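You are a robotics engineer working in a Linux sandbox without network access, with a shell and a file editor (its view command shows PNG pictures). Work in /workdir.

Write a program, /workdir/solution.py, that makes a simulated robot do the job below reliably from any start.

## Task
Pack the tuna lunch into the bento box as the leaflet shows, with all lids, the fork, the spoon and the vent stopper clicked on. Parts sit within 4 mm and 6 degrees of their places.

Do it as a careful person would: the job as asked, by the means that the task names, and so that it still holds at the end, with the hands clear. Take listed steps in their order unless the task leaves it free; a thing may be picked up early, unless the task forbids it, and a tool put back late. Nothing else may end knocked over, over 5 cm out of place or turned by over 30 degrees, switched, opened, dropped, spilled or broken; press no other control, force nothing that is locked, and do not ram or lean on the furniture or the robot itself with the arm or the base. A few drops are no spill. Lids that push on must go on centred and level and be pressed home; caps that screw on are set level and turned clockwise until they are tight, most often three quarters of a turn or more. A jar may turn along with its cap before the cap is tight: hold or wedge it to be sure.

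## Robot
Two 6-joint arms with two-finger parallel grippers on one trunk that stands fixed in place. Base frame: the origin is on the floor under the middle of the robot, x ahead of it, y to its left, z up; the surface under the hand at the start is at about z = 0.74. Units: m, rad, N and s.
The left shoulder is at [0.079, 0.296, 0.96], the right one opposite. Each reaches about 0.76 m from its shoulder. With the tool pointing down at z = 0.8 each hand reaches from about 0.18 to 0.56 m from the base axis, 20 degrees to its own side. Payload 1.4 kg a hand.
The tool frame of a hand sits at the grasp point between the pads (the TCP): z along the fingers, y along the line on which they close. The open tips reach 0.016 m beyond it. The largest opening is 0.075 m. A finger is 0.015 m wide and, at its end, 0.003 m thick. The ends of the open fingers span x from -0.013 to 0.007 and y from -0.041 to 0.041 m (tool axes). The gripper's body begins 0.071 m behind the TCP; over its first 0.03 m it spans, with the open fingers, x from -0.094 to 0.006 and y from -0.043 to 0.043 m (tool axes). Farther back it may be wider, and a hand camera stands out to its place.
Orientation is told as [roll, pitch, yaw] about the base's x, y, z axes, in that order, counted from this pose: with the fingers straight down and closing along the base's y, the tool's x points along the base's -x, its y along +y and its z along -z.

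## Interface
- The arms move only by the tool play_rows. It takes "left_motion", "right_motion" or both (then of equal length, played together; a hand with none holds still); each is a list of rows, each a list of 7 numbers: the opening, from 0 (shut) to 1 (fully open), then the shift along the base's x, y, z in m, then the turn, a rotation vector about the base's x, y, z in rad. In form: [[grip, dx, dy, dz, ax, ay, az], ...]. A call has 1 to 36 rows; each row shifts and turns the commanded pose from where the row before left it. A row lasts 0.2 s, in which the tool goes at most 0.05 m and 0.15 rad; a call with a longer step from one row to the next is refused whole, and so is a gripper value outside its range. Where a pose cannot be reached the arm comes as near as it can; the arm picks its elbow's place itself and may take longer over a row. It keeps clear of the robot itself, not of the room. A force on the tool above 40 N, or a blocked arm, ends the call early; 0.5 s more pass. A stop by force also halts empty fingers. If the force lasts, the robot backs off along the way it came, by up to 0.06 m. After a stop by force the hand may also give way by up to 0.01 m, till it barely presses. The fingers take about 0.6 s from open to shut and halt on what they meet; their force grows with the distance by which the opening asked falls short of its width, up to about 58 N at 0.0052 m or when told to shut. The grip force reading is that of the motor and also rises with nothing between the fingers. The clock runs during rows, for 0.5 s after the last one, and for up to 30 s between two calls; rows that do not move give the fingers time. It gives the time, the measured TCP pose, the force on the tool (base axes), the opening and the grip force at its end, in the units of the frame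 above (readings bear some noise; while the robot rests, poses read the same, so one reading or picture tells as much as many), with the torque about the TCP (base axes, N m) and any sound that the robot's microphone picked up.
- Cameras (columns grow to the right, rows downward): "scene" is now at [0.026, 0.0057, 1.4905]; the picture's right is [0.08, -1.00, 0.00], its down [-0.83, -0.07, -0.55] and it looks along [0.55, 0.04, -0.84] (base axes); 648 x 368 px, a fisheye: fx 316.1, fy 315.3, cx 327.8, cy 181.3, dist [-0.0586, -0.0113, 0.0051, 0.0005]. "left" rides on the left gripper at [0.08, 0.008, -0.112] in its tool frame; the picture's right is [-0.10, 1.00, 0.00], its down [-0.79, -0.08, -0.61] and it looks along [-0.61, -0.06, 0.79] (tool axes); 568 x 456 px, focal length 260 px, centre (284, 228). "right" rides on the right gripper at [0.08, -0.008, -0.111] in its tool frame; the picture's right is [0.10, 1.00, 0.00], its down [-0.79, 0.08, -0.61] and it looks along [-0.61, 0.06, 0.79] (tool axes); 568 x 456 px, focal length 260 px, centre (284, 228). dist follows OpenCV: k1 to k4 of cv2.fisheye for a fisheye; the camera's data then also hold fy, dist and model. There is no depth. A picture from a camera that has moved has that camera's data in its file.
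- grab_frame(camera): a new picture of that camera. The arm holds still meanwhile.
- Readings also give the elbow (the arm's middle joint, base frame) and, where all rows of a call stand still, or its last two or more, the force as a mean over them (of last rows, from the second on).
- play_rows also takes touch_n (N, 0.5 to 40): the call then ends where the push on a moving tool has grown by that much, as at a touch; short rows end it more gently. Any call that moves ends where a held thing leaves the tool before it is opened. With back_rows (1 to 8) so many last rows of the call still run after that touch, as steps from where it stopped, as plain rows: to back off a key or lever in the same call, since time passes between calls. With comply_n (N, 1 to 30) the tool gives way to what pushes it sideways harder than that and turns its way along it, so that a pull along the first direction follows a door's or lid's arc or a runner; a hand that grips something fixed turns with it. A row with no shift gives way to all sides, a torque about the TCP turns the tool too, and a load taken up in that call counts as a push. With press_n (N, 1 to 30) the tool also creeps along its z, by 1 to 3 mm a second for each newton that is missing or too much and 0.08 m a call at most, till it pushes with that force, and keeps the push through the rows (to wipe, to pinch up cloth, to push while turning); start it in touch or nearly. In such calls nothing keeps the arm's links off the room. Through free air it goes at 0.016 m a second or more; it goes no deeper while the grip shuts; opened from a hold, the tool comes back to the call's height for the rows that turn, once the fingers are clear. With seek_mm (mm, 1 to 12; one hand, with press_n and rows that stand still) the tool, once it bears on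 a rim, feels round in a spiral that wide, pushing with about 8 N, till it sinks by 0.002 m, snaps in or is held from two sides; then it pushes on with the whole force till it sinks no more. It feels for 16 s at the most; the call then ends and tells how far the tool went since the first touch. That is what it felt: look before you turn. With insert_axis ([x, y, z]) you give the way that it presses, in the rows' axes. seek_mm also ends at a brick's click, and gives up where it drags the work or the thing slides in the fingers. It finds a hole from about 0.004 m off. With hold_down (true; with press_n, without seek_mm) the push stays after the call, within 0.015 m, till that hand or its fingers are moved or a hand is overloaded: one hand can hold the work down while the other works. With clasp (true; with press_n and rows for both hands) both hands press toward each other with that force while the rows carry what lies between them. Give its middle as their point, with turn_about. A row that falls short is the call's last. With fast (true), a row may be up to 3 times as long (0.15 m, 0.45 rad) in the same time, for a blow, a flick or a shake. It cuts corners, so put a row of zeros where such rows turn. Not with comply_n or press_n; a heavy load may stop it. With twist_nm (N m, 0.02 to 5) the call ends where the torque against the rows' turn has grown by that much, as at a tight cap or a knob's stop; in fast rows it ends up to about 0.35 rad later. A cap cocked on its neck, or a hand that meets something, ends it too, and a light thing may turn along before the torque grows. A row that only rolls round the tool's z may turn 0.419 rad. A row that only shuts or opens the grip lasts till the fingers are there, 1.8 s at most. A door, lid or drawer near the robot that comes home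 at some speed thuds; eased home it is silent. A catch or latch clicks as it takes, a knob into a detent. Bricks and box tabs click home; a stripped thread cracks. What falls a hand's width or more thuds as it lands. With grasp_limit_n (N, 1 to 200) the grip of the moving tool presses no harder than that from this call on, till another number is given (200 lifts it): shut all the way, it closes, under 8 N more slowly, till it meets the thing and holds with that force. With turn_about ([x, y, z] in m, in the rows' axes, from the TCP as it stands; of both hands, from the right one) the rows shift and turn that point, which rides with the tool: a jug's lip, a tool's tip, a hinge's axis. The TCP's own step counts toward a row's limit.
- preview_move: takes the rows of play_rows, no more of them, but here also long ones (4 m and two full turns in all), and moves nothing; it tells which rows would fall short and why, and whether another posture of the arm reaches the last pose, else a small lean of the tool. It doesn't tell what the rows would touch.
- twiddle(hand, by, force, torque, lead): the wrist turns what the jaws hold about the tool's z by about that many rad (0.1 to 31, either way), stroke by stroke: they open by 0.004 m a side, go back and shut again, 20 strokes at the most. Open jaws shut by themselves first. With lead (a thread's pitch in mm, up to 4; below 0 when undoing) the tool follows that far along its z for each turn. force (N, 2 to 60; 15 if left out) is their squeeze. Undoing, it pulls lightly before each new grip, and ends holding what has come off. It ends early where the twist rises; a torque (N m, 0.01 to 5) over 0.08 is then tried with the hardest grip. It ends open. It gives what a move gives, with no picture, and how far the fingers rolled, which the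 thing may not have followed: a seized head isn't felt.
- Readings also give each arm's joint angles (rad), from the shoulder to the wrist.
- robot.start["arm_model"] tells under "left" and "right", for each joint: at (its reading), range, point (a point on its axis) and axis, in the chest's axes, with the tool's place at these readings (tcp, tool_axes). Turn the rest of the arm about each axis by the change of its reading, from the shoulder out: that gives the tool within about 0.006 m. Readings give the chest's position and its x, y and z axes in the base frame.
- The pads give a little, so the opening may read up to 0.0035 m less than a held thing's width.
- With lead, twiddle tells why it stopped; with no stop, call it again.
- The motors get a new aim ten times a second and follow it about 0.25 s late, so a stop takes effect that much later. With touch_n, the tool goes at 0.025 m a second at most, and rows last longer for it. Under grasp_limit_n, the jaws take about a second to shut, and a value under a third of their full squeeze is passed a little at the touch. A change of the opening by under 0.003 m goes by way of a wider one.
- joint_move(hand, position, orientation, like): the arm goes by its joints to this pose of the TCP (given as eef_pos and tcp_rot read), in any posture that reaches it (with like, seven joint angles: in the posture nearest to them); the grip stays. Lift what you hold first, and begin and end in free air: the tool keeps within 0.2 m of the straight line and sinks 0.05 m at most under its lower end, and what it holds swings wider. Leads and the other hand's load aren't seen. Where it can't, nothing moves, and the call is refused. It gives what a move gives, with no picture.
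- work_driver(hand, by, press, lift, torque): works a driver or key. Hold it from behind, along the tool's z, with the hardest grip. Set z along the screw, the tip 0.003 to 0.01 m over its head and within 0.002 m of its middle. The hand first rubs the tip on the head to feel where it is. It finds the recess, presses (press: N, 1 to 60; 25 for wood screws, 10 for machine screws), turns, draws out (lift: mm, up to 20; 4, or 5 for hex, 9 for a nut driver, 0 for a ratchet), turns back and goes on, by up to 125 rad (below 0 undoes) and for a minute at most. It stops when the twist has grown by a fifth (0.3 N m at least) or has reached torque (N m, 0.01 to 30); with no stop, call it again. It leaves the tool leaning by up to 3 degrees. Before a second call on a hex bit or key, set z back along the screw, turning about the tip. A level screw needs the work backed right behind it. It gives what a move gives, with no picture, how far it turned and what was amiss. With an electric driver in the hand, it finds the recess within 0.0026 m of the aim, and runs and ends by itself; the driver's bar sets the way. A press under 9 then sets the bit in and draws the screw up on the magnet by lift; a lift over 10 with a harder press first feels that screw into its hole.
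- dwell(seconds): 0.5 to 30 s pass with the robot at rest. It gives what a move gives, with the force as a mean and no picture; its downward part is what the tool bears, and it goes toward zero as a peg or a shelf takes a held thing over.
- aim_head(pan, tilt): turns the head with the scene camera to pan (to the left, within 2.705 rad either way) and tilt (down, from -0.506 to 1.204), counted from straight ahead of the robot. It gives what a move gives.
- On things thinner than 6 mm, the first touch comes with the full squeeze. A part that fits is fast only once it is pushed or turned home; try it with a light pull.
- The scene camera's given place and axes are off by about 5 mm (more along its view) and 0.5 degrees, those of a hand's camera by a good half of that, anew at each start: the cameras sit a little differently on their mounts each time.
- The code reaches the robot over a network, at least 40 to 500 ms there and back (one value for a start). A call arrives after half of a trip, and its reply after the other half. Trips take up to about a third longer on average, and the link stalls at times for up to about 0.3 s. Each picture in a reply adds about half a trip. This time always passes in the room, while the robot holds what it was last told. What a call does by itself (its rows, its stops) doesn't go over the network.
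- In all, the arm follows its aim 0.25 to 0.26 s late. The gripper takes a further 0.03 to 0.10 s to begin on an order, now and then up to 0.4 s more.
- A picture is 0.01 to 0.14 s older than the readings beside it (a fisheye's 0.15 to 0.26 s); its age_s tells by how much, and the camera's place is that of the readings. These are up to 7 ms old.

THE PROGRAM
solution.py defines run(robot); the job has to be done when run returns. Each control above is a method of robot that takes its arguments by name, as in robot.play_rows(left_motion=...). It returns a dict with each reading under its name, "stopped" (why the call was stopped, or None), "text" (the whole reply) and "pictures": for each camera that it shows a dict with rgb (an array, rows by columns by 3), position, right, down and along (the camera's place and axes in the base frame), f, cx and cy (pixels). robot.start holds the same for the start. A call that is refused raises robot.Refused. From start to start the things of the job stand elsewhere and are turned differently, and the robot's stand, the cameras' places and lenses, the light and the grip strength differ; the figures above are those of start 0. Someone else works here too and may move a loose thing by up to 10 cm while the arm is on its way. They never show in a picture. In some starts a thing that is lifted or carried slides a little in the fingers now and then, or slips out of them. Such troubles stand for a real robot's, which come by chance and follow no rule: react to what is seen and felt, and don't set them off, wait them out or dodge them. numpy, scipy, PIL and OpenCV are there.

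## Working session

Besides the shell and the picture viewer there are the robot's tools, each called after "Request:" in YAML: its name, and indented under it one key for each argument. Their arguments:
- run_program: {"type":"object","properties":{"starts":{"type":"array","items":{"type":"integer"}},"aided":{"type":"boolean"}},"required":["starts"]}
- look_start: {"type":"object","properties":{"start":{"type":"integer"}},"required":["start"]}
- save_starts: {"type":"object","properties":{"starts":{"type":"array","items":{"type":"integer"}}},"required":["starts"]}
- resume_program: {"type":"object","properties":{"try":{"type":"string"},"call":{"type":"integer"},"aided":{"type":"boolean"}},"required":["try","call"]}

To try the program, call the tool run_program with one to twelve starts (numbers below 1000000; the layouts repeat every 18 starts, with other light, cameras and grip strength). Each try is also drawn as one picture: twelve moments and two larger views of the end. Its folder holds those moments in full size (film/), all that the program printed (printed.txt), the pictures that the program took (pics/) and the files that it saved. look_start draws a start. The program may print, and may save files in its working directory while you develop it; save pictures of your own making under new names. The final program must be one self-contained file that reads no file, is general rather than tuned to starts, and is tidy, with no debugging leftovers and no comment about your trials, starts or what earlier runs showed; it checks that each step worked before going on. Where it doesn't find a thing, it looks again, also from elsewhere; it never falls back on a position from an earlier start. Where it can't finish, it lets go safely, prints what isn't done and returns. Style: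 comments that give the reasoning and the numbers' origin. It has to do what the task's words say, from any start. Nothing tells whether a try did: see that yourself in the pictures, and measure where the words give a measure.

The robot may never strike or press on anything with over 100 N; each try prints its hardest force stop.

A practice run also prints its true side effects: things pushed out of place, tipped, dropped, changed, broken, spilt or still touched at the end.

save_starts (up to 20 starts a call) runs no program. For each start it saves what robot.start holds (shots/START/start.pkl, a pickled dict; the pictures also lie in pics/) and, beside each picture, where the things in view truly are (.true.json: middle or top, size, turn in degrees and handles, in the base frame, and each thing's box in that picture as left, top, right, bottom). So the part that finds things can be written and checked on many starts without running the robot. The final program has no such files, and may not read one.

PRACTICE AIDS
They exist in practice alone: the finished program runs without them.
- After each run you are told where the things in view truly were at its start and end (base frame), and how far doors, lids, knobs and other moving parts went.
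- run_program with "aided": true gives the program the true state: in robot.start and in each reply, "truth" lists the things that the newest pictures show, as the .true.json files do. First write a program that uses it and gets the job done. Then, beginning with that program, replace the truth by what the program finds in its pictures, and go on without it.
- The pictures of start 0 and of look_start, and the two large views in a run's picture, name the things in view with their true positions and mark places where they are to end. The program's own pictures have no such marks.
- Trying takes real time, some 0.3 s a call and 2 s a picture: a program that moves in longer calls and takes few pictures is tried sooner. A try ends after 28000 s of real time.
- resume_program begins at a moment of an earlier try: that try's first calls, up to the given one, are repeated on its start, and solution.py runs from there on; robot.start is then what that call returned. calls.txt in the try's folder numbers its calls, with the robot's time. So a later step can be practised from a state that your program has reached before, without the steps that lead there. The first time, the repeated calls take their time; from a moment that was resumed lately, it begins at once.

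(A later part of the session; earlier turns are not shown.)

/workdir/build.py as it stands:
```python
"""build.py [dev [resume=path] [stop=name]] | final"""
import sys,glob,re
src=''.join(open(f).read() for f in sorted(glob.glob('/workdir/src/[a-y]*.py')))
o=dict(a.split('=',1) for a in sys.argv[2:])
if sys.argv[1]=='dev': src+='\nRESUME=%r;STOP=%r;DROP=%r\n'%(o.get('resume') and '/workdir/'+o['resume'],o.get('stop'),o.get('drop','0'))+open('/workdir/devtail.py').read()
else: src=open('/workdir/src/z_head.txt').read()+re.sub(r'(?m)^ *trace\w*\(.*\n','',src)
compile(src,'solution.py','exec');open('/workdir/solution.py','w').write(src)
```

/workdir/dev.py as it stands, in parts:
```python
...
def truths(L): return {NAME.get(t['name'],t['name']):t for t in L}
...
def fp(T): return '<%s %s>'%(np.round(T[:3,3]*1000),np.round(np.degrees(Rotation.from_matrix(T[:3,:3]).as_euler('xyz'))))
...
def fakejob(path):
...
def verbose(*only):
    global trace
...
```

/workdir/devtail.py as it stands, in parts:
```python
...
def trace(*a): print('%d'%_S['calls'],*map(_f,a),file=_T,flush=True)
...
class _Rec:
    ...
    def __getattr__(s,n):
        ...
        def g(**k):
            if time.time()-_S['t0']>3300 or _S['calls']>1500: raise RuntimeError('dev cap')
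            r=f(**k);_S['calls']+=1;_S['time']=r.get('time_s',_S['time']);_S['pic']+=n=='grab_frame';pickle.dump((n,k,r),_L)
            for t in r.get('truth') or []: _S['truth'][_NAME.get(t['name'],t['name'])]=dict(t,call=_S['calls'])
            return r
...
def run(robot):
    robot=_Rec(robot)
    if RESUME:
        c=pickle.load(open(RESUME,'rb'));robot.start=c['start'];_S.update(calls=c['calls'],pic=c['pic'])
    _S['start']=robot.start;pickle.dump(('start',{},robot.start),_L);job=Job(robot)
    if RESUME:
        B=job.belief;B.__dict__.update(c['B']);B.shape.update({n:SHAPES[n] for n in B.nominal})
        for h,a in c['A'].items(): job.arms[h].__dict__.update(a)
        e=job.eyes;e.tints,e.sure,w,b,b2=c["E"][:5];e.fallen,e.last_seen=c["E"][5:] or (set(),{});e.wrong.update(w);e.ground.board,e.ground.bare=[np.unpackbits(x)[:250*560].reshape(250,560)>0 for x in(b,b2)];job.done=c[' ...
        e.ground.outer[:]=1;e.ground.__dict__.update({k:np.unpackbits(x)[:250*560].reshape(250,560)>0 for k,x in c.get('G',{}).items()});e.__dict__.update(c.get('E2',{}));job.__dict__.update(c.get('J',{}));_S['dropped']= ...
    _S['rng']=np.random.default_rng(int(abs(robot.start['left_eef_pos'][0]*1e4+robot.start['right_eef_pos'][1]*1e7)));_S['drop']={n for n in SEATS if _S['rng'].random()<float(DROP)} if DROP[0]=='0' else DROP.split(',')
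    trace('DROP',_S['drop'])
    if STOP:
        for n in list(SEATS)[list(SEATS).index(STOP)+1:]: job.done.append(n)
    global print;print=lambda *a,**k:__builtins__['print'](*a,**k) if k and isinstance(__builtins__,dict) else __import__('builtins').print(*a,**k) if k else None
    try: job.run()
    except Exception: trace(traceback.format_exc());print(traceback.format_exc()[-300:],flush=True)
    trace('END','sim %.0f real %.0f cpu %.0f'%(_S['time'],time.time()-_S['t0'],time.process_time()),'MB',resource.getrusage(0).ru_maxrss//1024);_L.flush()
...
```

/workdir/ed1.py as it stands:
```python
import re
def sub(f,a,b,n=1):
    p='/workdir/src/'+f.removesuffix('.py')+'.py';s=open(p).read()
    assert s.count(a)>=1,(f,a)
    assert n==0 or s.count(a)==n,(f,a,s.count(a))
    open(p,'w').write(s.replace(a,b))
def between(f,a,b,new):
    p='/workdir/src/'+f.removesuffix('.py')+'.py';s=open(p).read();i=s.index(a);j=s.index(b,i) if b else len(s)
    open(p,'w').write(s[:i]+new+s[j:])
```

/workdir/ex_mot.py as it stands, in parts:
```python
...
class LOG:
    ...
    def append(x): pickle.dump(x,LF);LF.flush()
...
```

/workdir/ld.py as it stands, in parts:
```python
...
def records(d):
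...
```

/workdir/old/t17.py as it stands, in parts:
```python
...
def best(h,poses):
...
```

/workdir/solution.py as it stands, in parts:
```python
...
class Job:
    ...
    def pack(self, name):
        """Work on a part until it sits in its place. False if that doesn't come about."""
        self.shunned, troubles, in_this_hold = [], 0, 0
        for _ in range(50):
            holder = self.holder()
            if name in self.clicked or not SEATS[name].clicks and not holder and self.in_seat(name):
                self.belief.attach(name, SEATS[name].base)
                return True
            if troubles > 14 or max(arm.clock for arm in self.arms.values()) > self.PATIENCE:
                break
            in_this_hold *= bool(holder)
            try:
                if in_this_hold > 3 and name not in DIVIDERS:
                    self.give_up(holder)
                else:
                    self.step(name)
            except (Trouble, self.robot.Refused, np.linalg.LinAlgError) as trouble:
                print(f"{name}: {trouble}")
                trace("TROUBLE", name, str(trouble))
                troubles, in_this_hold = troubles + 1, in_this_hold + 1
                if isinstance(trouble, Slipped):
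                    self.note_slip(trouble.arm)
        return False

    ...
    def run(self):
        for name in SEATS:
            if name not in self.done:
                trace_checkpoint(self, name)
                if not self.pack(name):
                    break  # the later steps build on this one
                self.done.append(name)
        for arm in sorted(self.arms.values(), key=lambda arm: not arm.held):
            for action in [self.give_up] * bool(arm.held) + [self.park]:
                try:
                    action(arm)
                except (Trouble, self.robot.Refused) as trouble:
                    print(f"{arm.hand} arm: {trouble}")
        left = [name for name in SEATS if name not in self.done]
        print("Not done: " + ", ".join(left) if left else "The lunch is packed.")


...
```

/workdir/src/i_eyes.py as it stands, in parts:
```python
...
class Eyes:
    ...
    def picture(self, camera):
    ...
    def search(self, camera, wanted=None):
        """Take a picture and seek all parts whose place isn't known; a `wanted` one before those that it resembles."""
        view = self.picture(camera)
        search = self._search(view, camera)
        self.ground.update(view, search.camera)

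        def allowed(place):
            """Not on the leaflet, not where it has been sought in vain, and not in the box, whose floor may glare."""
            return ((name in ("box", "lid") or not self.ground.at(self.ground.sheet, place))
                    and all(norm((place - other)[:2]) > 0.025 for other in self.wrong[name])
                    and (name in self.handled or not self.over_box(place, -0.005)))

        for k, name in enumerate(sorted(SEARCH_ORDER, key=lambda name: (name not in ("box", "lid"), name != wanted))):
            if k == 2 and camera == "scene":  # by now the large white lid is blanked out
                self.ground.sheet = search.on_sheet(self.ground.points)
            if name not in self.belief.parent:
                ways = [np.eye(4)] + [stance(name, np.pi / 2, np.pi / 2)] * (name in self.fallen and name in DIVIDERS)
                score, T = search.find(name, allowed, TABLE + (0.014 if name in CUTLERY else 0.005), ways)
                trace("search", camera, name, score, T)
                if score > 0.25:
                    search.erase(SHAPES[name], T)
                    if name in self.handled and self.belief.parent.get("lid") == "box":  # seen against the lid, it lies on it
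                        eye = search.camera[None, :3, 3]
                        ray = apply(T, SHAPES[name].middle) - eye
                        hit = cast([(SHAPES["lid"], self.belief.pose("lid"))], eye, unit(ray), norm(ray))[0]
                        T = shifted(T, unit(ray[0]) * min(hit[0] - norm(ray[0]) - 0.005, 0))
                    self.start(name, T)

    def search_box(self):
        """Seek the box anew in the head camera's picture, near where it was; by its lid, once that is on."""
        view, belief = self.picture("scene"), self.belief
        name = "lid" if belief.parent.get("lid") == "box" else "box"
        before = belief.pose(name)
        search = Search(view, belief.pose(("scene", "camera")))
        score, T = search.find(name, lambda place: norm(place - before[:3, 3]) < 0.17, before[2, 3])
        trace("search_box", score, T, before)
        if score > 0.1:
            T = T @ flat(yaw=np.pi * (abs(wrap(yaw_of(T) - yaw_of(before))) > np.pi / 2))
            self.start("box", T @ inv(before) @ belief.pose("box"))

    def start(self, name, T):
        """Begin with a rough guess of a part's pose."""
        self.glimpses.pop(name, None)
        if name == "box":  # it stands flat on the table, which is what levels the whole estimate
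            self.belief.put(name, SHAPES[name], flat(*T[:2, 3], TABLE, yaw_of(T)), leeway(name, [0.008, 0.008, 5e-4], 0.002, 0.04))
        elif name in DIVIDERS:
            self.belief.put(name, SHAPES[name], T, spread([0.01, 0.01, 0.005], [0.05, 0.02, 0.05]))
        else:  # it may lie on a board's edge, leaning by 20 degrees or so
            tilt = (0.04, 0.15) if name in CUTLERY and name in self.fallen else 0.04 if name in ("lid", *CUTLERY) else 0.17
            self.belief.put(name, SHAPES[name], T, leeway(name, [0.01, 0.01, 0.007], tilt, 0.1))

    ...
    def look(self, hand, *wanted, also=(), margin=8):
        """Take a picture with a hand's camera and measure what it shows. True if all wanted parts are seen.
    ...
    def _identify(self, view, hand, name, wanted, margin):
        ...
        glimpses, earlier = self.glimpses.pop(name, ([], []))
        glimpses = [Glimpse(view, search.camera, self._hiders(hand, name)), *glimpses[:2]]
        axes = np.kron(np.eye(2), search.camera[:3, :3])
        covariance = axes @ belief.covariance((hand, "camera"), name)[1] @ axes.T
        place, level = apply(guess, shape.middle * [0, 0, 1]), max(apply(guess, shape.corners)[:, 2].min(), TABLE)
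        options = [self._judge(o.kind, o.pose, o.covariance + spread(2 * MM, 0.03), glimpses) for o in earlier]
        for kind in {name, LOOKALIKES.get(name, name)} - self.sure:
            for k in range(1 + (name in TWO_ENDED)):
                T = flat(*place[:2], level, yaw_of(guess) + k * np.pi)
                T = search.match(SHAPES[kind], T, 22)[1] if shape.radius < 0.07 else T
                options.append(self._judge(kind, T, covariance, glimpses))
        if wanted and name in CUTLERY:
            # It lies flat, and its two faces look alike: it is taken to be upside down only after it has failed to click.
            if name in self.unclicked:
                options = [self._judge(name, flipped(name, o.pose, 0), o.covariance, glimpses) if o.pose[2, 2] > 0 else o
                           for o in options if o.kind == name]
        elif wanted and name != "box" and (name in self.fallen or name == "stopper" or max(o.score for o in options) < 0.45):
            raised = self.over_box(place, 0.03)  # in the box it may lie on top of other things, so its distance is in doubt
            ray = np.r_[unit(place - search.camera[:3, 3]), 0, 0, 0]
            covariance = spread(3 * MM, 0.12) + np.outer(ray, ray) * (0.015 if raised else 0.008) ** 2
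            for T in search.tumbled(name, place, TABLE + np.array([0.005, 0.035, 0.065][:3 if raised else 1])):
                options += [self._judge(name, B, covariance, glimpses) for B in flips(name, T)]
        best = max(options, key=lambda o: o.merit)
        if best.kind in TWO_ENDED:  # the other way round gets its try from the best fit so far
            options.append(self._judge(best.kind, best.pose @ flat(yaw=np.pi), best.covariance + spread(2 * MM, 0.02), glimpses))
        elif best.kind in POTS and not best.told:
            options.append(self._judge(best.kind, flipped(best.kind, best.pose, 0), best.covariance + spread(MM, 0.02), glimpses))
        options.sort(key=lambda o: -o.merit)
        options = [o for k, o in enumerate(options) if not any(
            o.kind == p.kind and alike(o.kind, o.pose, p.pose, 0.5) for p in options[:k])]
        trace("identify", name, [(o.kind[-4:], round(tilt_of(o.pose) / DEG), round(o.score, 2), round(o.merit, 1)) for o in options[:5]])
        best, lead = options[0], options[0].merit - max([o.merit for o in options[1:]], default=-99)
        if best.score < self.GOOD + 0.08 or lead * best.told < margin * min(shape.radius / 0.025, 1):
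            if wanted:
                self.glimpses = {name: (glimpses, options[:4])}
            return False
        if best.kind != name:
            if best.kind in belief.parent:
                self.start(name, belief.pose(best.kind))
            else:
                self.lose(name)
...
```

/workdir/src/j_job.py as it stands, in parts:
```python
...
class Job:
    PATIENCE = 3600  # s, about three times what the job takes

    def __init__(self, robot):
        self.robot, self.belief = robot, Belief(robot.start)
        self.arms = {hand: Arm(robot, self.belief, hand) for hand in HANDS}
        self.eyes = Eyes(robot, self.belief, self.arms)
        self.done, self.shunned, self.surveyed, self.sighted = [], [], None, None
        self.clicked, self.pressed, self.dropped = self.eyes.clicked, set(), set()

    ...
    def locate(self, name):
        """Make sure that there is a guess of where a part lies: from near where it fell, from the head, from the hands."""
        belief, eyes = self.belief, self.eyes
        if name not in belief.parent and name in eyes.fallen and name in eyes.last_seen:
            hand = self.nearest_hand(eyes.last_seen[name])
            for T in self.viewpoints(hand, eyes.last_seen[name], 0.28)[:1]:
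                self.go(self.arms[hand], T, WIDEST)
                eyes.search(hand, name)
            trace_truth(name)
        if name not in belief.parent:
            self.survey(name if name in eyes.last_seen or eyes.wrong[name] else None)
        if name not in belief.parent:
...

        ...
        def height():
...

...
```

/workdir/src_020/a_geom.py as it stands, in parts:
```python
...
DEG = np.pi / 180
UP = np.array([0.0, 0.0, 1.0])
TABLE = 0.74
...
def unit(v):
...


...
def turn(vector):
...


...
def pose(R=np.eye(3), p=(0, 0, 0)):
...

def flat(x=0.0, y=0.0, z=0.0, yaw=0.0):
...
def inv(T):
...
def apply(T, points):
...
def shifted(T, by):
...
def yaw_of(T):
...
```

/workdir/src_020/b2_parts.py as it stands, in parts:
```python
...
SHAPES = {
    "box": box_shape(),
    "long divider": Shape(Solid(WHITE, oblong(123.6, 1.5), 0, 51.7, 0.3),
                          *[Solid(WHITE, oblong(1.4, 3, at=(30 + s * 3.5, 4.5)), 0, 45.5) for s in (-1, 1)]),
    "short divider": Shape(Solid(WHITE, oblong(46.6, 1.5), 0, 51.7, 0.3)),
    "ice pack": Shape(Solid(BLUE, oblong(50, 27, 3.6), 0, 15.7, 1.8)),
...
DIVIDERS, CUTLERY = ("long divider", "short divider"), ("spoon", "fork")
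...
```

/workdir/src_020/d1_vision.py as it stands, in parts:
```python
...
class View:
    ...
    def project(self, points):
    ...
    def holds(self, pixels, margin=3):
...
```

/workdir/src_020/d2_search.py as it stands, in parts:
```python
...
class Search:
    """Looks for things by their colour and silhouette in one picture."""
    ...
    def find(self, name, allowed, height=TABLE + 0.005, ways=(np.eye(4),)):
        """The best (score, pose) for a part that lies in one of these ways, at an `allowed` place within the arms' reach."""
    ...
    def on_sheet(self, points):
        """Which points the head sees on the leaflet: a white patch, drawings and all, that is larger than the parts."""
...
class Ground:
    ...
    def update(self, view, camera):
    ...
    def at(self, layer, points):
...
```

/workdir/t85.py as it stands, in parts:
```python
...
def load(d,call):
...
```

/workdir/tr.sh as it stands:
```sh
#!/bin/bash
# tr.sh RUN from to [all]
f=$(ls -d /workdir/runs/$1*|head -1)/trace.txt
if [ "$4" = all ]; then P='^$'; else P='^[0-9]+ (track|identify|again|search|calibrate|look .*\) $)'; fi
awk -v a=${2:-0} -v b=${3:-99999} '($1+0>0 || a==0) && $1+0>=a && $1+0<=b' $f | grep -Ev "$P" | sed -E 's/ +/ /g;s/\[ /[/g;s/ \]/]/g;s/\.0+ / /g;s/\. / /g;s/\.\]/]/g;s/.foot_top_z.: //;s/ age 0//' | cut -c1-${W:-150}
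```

```bash
cd /workdir && export OMP_NUM_THREADS=1 OPENBLAS_NUM_THREADS=1 && cat > e12.py <<'E'
from ed1 import *
sub('i_eyes','''            return ((name in ("box", "lid") or not self.ground.at(self.ground.sheet, place))''','''            return ((name in {"box", "lid"} - self.handled or not self.ground.at(self.ground.sheet, place))''')
sub('i_eyes','''            if k == 2 and camera == "scene":  # by now the large white lid is blanked out
                self.ground.sheet = search.on_sheet(self.ground.points)
            if name not in self.belief.parent:
''','''            if k == 2 and camera == "scene" and "lid" not in self.handled:  # by now the large white lid is blanked out
                self.ground.sheet = search.on_sheet(self.ground.points)
            if name == "lid" and name in self.handled and name not in self.belief.parent:
                # It may cover the box and what is in it, so nothing is blanked out. How high it lies follows from where.
                score, T = Search(view, search.camera).find(name, allowed, TABLE + 0.03)
                trace("search", camera, name, score, T)
                if score > 0.2:
                    middle = apply(T, SHAPES[name].middle)
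                    on_ray = [shifted(T, unit(search.camera[:3, 3] - middle) * k * 0.005) for k in range(-10, 13)]
                    self.start(name, self._settled(min(on_ray, key=lambda P: abs((self._settled(P) - P)[2, 3]))))
            elif name not in self.belief.parent:
''')
sub('i_eyes','''    def search_box(self):''','''    def _settled(self, T):
        """The pose in which the large lid would rest at a place: on the face of the hull of all that is under it."""
        level, plate = flat(*T[:2, 3], 0, yaw_of(T)), SHAPES["lid"].solids[0].corners
        under = [apply(self.belief.pose(n), SHAPES[n].edges[:, :3]) for n in self.belief.parent if n != "lid"]
        ground = apply(level, 0.99 * plate * [1, 1, 0])
        points = apply(inv(level), np.vstack([*under, ground + np.outer(self.ground.height(ground), UP)]))
        faces = ConvexHull(np.r_[points[(np.abs(points) < plate.max(0))[:, :2].all(1)], [[0, 0, 0]]]).equations
        face = min(faces[faces[:, 2] > 0.5], key=lambda face: -face[3] / face[2])
        return level @ pose(turn(np.cross(UP, face[:3])), UP * -face[3] / face[2])

    def search_box(self):''')
sub('i_eyes','''            tilt = (0.04, 0.15) if name in CUTLERY and name in self.fallen else 0.04 if name in ("lid", *CUTLERY) else 0.17
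''','''            tilt = {"lid": 0.1, "spoon": (0.04, 0.15), "fork": (0.04, 0.15)}.get(name, 0.17)
            tilt = 0.04 if name in ("lid", *CUTLERY) and name not in self.fallen else tilt
''')
sub('i_eyes','''                T = flat(*place[:2], level, yaw_of(guess) + k * np.pi)
''','''                T = (guess if name == "lid" else flat(*place[:2], level, yaw_of(guess))) @ flat(yaw=k * np.pi)
''')
sub('i_eyes','''        elif wanted and name != "box" and (name''','''        elif wanted and name not in ("box", "lid") and (name''')
sub('j_job','''        if name not in belief.parent and name in eyes.fallen and name in eyes.last_seen:''','''        if name not in belief.parent and name in eyes.fallen and name in eyes.last_seen and name != "lid":''')
E
python e12.py && cat > t91.py <<'E'
from t89 import *
for d in 'runs/012_start27 runs/019_start56 runs/019_start62 runs/019_start71 runs/020_start84'.split():
    call=int([l for l in open(d+'/trace.txt') if 'fallen lid' in l][0].split()[0]);ck=d+'/ck_%d.pkl'%call;c=0;scene=None;tr=None;looks=[]
    for n,k,r in records(d):
        if n in('start','move'): continue
        if n=='look':
            if c>call: looks.append((last,k))
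            continue
        c+=1
        if n=='grab_frame': last=r['pictures'][k['camera']]
        if c>call and n=='grab_frame' and k['camera']=='scene' and scene is None: scene=last
        if c>call and tr is None and 'lid' in truths(r.get('truth') or []): tr=truths(r['truth'])['lid']
        if c>call+45: break
    try: job=fakejob(ck)
    except Exception as x: print(d,x);continue
    B,e=job.belief,job.eyes;C=pickle.load(open(ck,'rb'));e.ground.__dict__.update({k:np.unpackbits(x)[:250*560].reshape(250,560)>0 for k,x in C.get('G',{}).items()});e.handled|={'lid'};e.fallen={'lid'}
    print(d,'truth',tr['centre'],tr['yaw'],tr['tilt'],scene is not None)
    if scene is None: continue
    job.robot.next=scene;dev.verbose('search');e.search('scene','lid');dev.verbose('identify')
    if 'lid' not in B.parent: continue
    G=B.pose('lid');print(' guess',fp(G@flat(0,0,.0175)))
    n=0
    for p,k in looks:
        hand=k['hand'];job.robot.next=p;job.arms[hand].gap=k['gap'];job.arms[hand].held=None;v=e.picture(hand)
        if n<3 and v.holds(v.project(apply(inv(B.pose((hand,'camera')))@G,[0,0,.03]))):
            n+=1;e.sure.discard('lid');e.start('lid',G);print('  ',k['pic'],e.look(hand,'lid'),fp(B.pose('lid')@flat(0,0,.0175)))
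E
python t91.py 2>&1 | grep -v "identify [^l]" | cut -c1-170
```

```text
runs/012_start27 truth [0.439, 0.536, 0.767] -1.0 0 True
search scene lid 0.70 <[421. 508. 770.] [0. 0. 0.]>
 guess <[435. 528. 763.] [-3. -0.  0.]>
identify lid ((lid 1 0.65 192.00) (lid 1 0.46 95.30))
   106 True <[442. 533. 768.] [ 0.  0. -2.]>
identify lid ((lid 0 0.44 62.50) (lid 0 0.41 52.10))
   107 True <[440. 518. 768.] [ -0.  -0. 178.]>
identify lid ((lid 0 0.43 63.60) (lid 0 0.40 51.90))
   108 True <[440. 518. 767.] [  0.  -0. 178.]>
runs/019_start56 truth [0.47, 0.442, 0.773] -8.0 3 False
runs/019_start62 truth [0.406, 0.406, 0.777] 12.0 5 True
search scene lid 0.62 <[456.  44. 770.] [ 0.  0. -8.]>
 guess <[435.  42. 819.] [-0.  0. -8.]>
identify lid ((lid 0 0.14 2.00) (lid 0 0.15 2.00))
   142 False <[435.  42. 819.] [-0.  0. -8.]>
identify lid ((lid 0 0.07 2.00) (lid 0 0.10 2.00))
   143 False <[435.  42. 819.] [-0.  0. -8.]>
identify lid ((lid 0 0.18 2.00) (lid 0 0.02 2.00))
   144 False <[435.  42. 819.] [-0.  0. -8.]>
runs/019_start71 truth [0.555, 0.198, 0.796] -87.0 25 True
search scene lid 0.54 <[556. 202. 770.] [ 0.  0. 97.]>
 guess <[529. 186. 836.] [ 26. -13.  94.]>
identify lid ((lid 29 0.25 0.00) (lid 29 0.25 0.00))
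   129 False <[529. 186. 836.] [ 26. -13.  94.]>
identify lid ((lid 25 0.59 170.00) (lid 25 0.47 98.30))
   130 True <[552. 195. 795.] [-25.  -0. -87.]>
identify lid ((lid 29 0.19 0.00) (lid 29 0.17 0.00))
   131 False <[529. 186. 836.] [ 26. -13.  94.]>
runs/020_start84 truth [0.41, 0.211, 0.816] 90.0 5 True
search scene lid 0.72 <[418. 218. 770.] [ 0.  0. 90.]>
 guess <[399. 207. 819.] [ 0.  0. 90.]>
identify lid ((lid 5 0.67 171.40) (lid 5 0.54 105.40))
   113 True <[403. 212. 816.] [ 4. -2. 90.]>
identify lid ((lid 5 0.62 165.20) (lid 5 0.47 83.70))
   114 True <[403. 210. 816.] [ 4. -2. 90.]>
identify lid ((lid 5 0.62 163.20) (lid 5 0.43 69.70))
   115 True <[403. 211. 816.] [ 4. -2. 90.]>
```

```bash
cd /workdir && export OMP_NUM_THREADS=1 OPENBLAS_NUM_THREADS=1 && grep -h "identify lid" runs/020*/trace.txt runs/019*/trace.txt | grep -v " 1[67][0-9] " | awk '{print $6}' | sort -n | tr '\n' ' ' | cut -c1-700; echo; python - <<'E'
from dev import *
d='runs/019_start71';call=int([l for l in open(d+'/trace.txt') if 'fallen lid' in l][0].split()[0]);job=fakejob(d+'/ck_%d.pkl'%call);B=job.belief
for n in B.parent: print(n,B.parent[n],fp(B.pose(n)),end='; ')
for x in (.53,.54,.55,.56,.57): print(fp(job.eyes._settled(flat(x,.2,.77,94*DEG))))
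E
```

```text
0.050 0.200 0.200 0.210 0.210 0.210 0.220 0.230 0.240 0.250 0.270 0.280 0.310 0.330 0.340 0.400 0.440 0.500 0.530 0.540 0.540 0.550 0.550 0.560 0.560 0.560 0.560 0.560 0.560 0.560 0.560 0.560 0.560 0.560 0.560 0.560 0.560 0.560 0.570 0.570 0.580 0.580 0.600 0.600 0.610 0.610 0.620 0.620 0.620 0.630 0.630 0.640 0.640 0.640 0.640 0.640 0.650 0.650 0.660 0.660 0.680 0.720 0.740 

box None <[419. 149. 740.] [ -0.  -0. -91.]>; spoon None <[475. 338. 755.] [-0.  0. -3.]>; long divider None <[391. 314. 795.] [-79. -27. -12.]>; tub lid tub <[457. 197. 786.] [ 0. -1. 89.]>; celery pot lid celery pot <[370. 150. 777.] [ 0.  1. 29.]>; mayonnaise pot box <[373. 226. 745.] [ -1.   1. 104.]>; celery pot box <[370. 150. 744.] [ 0.  1. 14.]>; tub box <[457. 197. 761.] [ -0.   1. -91.]>; ice pack box <[457. 195. 742.] [  0.  -0. -91.]>; mayonnaise pot lid mayonnaise pot <[373. 227. 778.] [ -1.   1. 104.]>; onion pot box <[369.  72. 745.] [ 0. -0. -1.]>; onion pot lid onion pot <[368.  72. 777.] [ 0. -0. 59.]>; fork None <[301. 301. 754.] [  0.   0. -11.]>; short divider None <[552. 540. 745.] [ 0.  0. 88.]>; stopper None <[254. 405. 745.] [0. 0. 6.]>; crackers box <[455.  70. 744.] [-0.  0. -1.]>; <[530. 200. 817.] [ 26. -12.  91.]>
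<[540. 200. 814.] [ 24. -12.  91.]>
<[550. 200. 810.] [ 23. -12.  92.]>
<[560. 200. 807.] [ 22. -12.  92.]>
<[570. 200. 805.] [ 20. -12.  92.]>
```

```bash
cd /workdir && export OMP_NUM_THREADS=1 OPENBLAS_NUM_THREADS=1 && cat > e13.py <<'E'
from ed1 import *
sub('i_eyes','''SHAPES[n].edges[:, :3]) for n in self.belief.parent if n != "lid"]''','''SHAPES[n].edges[:, :3]) for n in self.sure - {"lid"}]''')
sub('i_eyes','''        if best.score < self.GOOD + 0.08 or lead''','''        least = 0.48 if name == "lid" and margin else self.GOOD + 0.08  # the lid's long edges alone give up to 0.45
        if best.score < least or lead''')
E
python e13.py && sed -i "s/e.handled|={'lid'}/e.handled|={'lid'};e.lose('long divider')/; s/'runs\/012_start27 runs\/019_start56 runs\/019_start62 /'runs\/012_start27 /" t91.py && python t91.py 2>&1 | grep -v "identify [^l]" | cut -c1-170; W=170 ./tr.sh 020_start91 185 215 | head -24;  W=170 ./tr.sh 020_start77 102 130 | head -24
```

```text
runs/012_start27 truth [0.439, 0.536, 0.767] -1.0 0 True
search scene lid 0.70 <[421. 508. 770.] [0. 0. 0.]>
search scene long divider 0.49 <[504.  26. 745.] [ 0.  0. -4.]>
 guess <[435. 528. 763.] [-3. -0.  0.]>
identify lid ((lid 1 0.65 192.00) (lid 1 0.46 95.30))
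   106 True <[442. 533. 768.] [ 0.  0. -2.]>
identify lid ((lid 0 0.44 62.50) (lid 0 0.41 52.10))
   107 False <[435. 528. 763.] [-3. -0.  0.]>
identify lid ((lid 0 0.43 63.60) (lid 0 0.40 51.90))
   108 False <[435. 528. 763.] [-3. -0.  0.]>
runs/019_start71 truth [0.555, 0.198, 0.796] -87.0 25 True
search scene lid 0.54 <[556. 202. 770.] [ 0.  0. 97.]>
search scene long divider 0.48 <[400. 363. 745.] [ 0.  0. -2.]>
 guess <[551. 198. 802.] [23. -3. 96.]>
identify lid ((lid 25 0.57 153.20) (lid 25 0.46 91.20))
   129 True <[551. 195. 795.] [-25.  -1. -87.]>
identify lid ((lid 25 0.59 174.40) (lid 25 0.47 102.90))
   130 True <[552. 195. 795.] [-25.  -0. -87.]>
identify lid ((lid 25 0.51 120.10) (lid 25 0.39 50.90))
   131 True <[551. 195. 795.] [-25.  -1. -87.]>
runs/020_start84 truth [0.41, 0.211, 0.816] 90.0 5 True
search scene lid 0.72 <[418. 218. 770.] [ 0.  0. 90.]>
search scene long divider 0.46 <[496. 207. 745.] [ 0.  0. 90.]>
 guess <[399. 207. 819.] [ 0.  0. 90.]>
identify lid ((lid 5 0.65 160.00) (lid 5 0.51 92.70))
identify long divider ((ider 0 0.85 46.60) (ider 0 0.79 44.80))
   113 True <[403. 212. 816.] [ 4. -2. 90.]>
identify lid ((lid 5 0.62 163.60) (lid 5 0.46 80.30))
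identify long divider ((ider 0 0.82 34.30) (ider 0 0.75 33.10))
   114 True <[403. 210. 816.] [ 4. -2. 90.]>
identify lid ((lid 5 0.62 162.90) (lid 5 0.43 68.20))
identify long divider ((ider 0 0.86 44.70) (ider 0 0.86 44.70))
   115 True <[403. 211. 816.] [ 4. -2. 90.]>
185 seated ice pack False True True [-0.4 -2.2 1.6 -1.1 0.9 0.8]
185 truth ice pack [-47.6 36.7 12] yaw -180 {'tilt': 0, [0.744, 0.76]} box (0.505 0.182 0.771) -98.000
185 ===== tub sim 359 real 618 cpu 53
190 cost 1.845
190 route tub ((right 0 20 [465 -342 777] 72 0) (right 2 20 [324 153 769] 72 0) (left 2 0 [325 157 768] 72 0) (left 1 0 [543 238 788] 59 0.000))
196 at grasp [0.2 0.7 0.7 -0.2 -0 0]
197 gap tub 0.057 <[6.3 -0.7 29.1] [179.8 20.1 0]>
198 TROUBLE tub the fingers didn't close on it properly
202 cost 2.036
202 route tub ((right 0 10 [470 -344 778] 72 0) (right 2 10 [320 128 769] 72 0) (left 2 10 [320 128 769] 72 0) (left 1 10 [544 240 789] 59 0.000))
209 at grasp [-0.2 1.1 1 -0 -0 0]
210 gap tub 0.057 <[-3.6 -1 29.6] [180 -9.9 0]>
211 TROUBLE tub the fingers didn't close on it properly
215 cost 3.345
215 route tub ((right 0 20 [464 -343 779] 72 0) (right 2 20 [324 153 769] 72 0) (left 2 0 [325 157 768] 72 0) (left 1 0 [543 238 788] 59 0.000))
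102 seated short divider False True True [0.7 -0.3 0.9 -0.1 -0.2 0.9]
102 truth short divider [31.1 38.4 30] yaw 91 {'tilt': 0, [0.744, 0.796]} box (0.413 0.155 0.771) 3.000
102 ===== ice pack sim 221 real 371 cpu 36
107 cost 2.758
107 route ice pack ((right 0 40 [558 -104 769] 72 0) (right 1 40 [361 192 767] 59 0.011))
109 look right pic 36 (ice pack) MISSING
109 TROUBLE ice pack it has gone from its place
113 cost 5.048
113 route ice pack ((left 0 40 [605 -51 763] 72 0) (left 1 40 [373 193 767] 59 0.011))
127 TROUBLE ice pack the fingers met something
127 cost 5.664
127 route ice pack ((left 0 40 [596 -42 763] 72 0) (left 1 40 [360 192 767] 59 0.011))
```

```bash
cd /workdir && sed -i 's/PATIENCE = 3600  # s, about three times what the job takes/PATIENCE = 2600  # s, more than twice what the job takes/' src/j_job.py && python build.py dev resume=runs/020_start84/ck_491.pkl "stop=spoon" && echo ok
```

```text
ok
```

Request:
resume_program:
  try: "runs/020_start84"
  call: 491
  aided: true

```text
start 84: the program ran to its end; ended at 1013 s after 78 calls; force stops 0; side effects: none; picture: runs/021_start84/film.png
truly, at the start (base frame, m): bento box middle [0.332, 0.22, 0.771], turned 89.0 degrees; long divider middle [0.415, 0.481, 0.776], turned 0.0 degrees; short divider middle [0.556, 0.626, 0.776], turned -90.0 degrees; ice pack middle [0.434, -0.076, 0.758], turned -117.0 degrees; tuna salad tub middle [0.507, 0.188, 0.756], turned 137.0 degrees; cracker pack middle [0.244, -0.282, 0.767], turned -166.0 degrees; mayonnaise pot middle [0.287, 0.053, 0.765], turned -84.0 degrees; celery pot middle [0.59, 0.014, 0.766], turned -90.0 degrees; onion pot middle [0.601, -0.068, 0.76], turned 91.0 degrees; salad tub lid middle [0.551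, -0.255, 0.752], turned -97.0 degrees; mayonnaise pot lid middle [0.264, -0.125, 0.755], turned 47.0 degrees; celery pot lid middle [0.377, -0.308, 0.745], turned -179.0 degrees; onion pot lid middle [0.34, -0.113, 0.755], turned 23.0 degrees; bento lid middle [0.383, 0.645, 0.767], turned 162.0 degrees; lunch fork middle [0.34, 0.432, 0.762], turned 0.0 degrees; lunch spoon middle [0.49, 0.432, 0.762], turned 0.0 degrees
truly, at the end (base frame, m): bento box middle [0.334, 0.22, 0.771], turned 90.0 degrees; long divider middle [0.343, 0.22, 0.77], turned 90.0 degrees; bento lid middle [0.334, 0.22, 0.812], turned 90.0 degrees; lunch fork middle [0.34, 0.431, 0.762], turned 0.0 degrees; lunch spoon middle [0.279, 0.22, 0.814], turned 90.0 degrees; checked napkin middle [0.361, -0.482, 0.755], its own corners [[0.386, -0.449, 0.741], [0.422, -0.575, 0.741], [0.387, -0.439, 0.749], [0.302, -0.387, 0.741]], 31% lying open; lid board middle [0.415, 0.55, 0.751], turned -90.0 degrees; food board middle [0.405, -0.11, 0.745], turned -90.0 degrees
```

```bash
cd /workdir && W=150 ./tr.sh 021_start84 491 600 | grep -E "TROUBLE|seated|route lid" | head; cat > e14.py <<'E'
from ed1 import *
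sub('j_job','''            except (Trouble, self.robot.Refused, np.linalg.LinAlgError) as trouble:
''','''            except Exception as trouble:  # also a refused call or a fit that breaks down is met with a new try
''')
sub('j_job','''                except (Trouble, self.robot.Refused) as trouble:
''','''                except Exception as trouble:
''')
sub('j_job','''                trace("TROUBLE", name, str(trouble))''','''                trace("TROUBLE", name, str(trouble), "" if isinstance(trouble, Trouble) else __import__("traceback").format_exc())''')
E
python e14.py && sed -i "s/raise RuntimeError('dev cap')/raise KeyboardInterrupt('dev cap')/; s/    except Exception: trace(traceback/    except BaseException: trace(traceback/" devtail.py && python build.py final && cat src/z_head.txt && sed -n 1,30p src/a_geom.py && awk 'length>135' solution.py | wc -l && awk 'length>140' solution.py && grep -nE "trace|SHOW|truth|start [0-9]|open\(" solution.py | head; wc -l solution.py
```

```text
495 route lid ((left 0 0 [405 211 836] 32 0) (left 1 0 [328 221 832] 19 0))
503 route lid ((left 1 0 [328 221 833] 19 0))
520 seated lid False True True [0.2 0.2 0.9 0 -0.1 -0]
534 seated lid True True True [-0 0 -0 -0 0 -0]
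558 seated spoon False True True [2 0.2 -0.2 0.4 -0.9 0.1]
568 seated spoon True True True [-0 -0.1 0.1 0 -0 -0]
"""Packs the tuna lunch into the bento box, in the leaflet's order.

The head camera finds the parts roughly by colour and silhouette. The hands' cameras then fit each
part's edges to a model of its shape, and one Kalman filter turns these fits into the true poses of
the parts and the errors of the arms. For each part a planner picks a hand and a grasp, with a
stop on the table or a change of hands where one grasp can't do it. The part is measured once more
in the fingers over its seat, felt in, and checked by its click or by a new picture.
"""
import collections
import functools
import itertools
import re

import cv2
import numpy as np
from scipy.spatial import ConvexHull
from scipy.spatial.distance import cdist
from scipy.spatial.transform import Rotation

cv2.setNumThreads(1)
MM = 0.001
DEG = np.pi / 180
UP = np.array([0.0, 0.0, 1.0])
TABLE = 0.74
WALL = -0.61  # the room's right wall can be as near as this y
FINGERS_DOWN = np.diag([-1.0, 1.0, -1.0])


# ---------------------------------------------------------------- poses (4 x 4 matrices)

def unit(v):
    return v / np.maximum(np.linalg.norm(v, axis=-1, keepdims=True), 1e-12)


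def norm(v):
    return np.linalg.norm(v, axis=-1)


4
2716 solution.py
```

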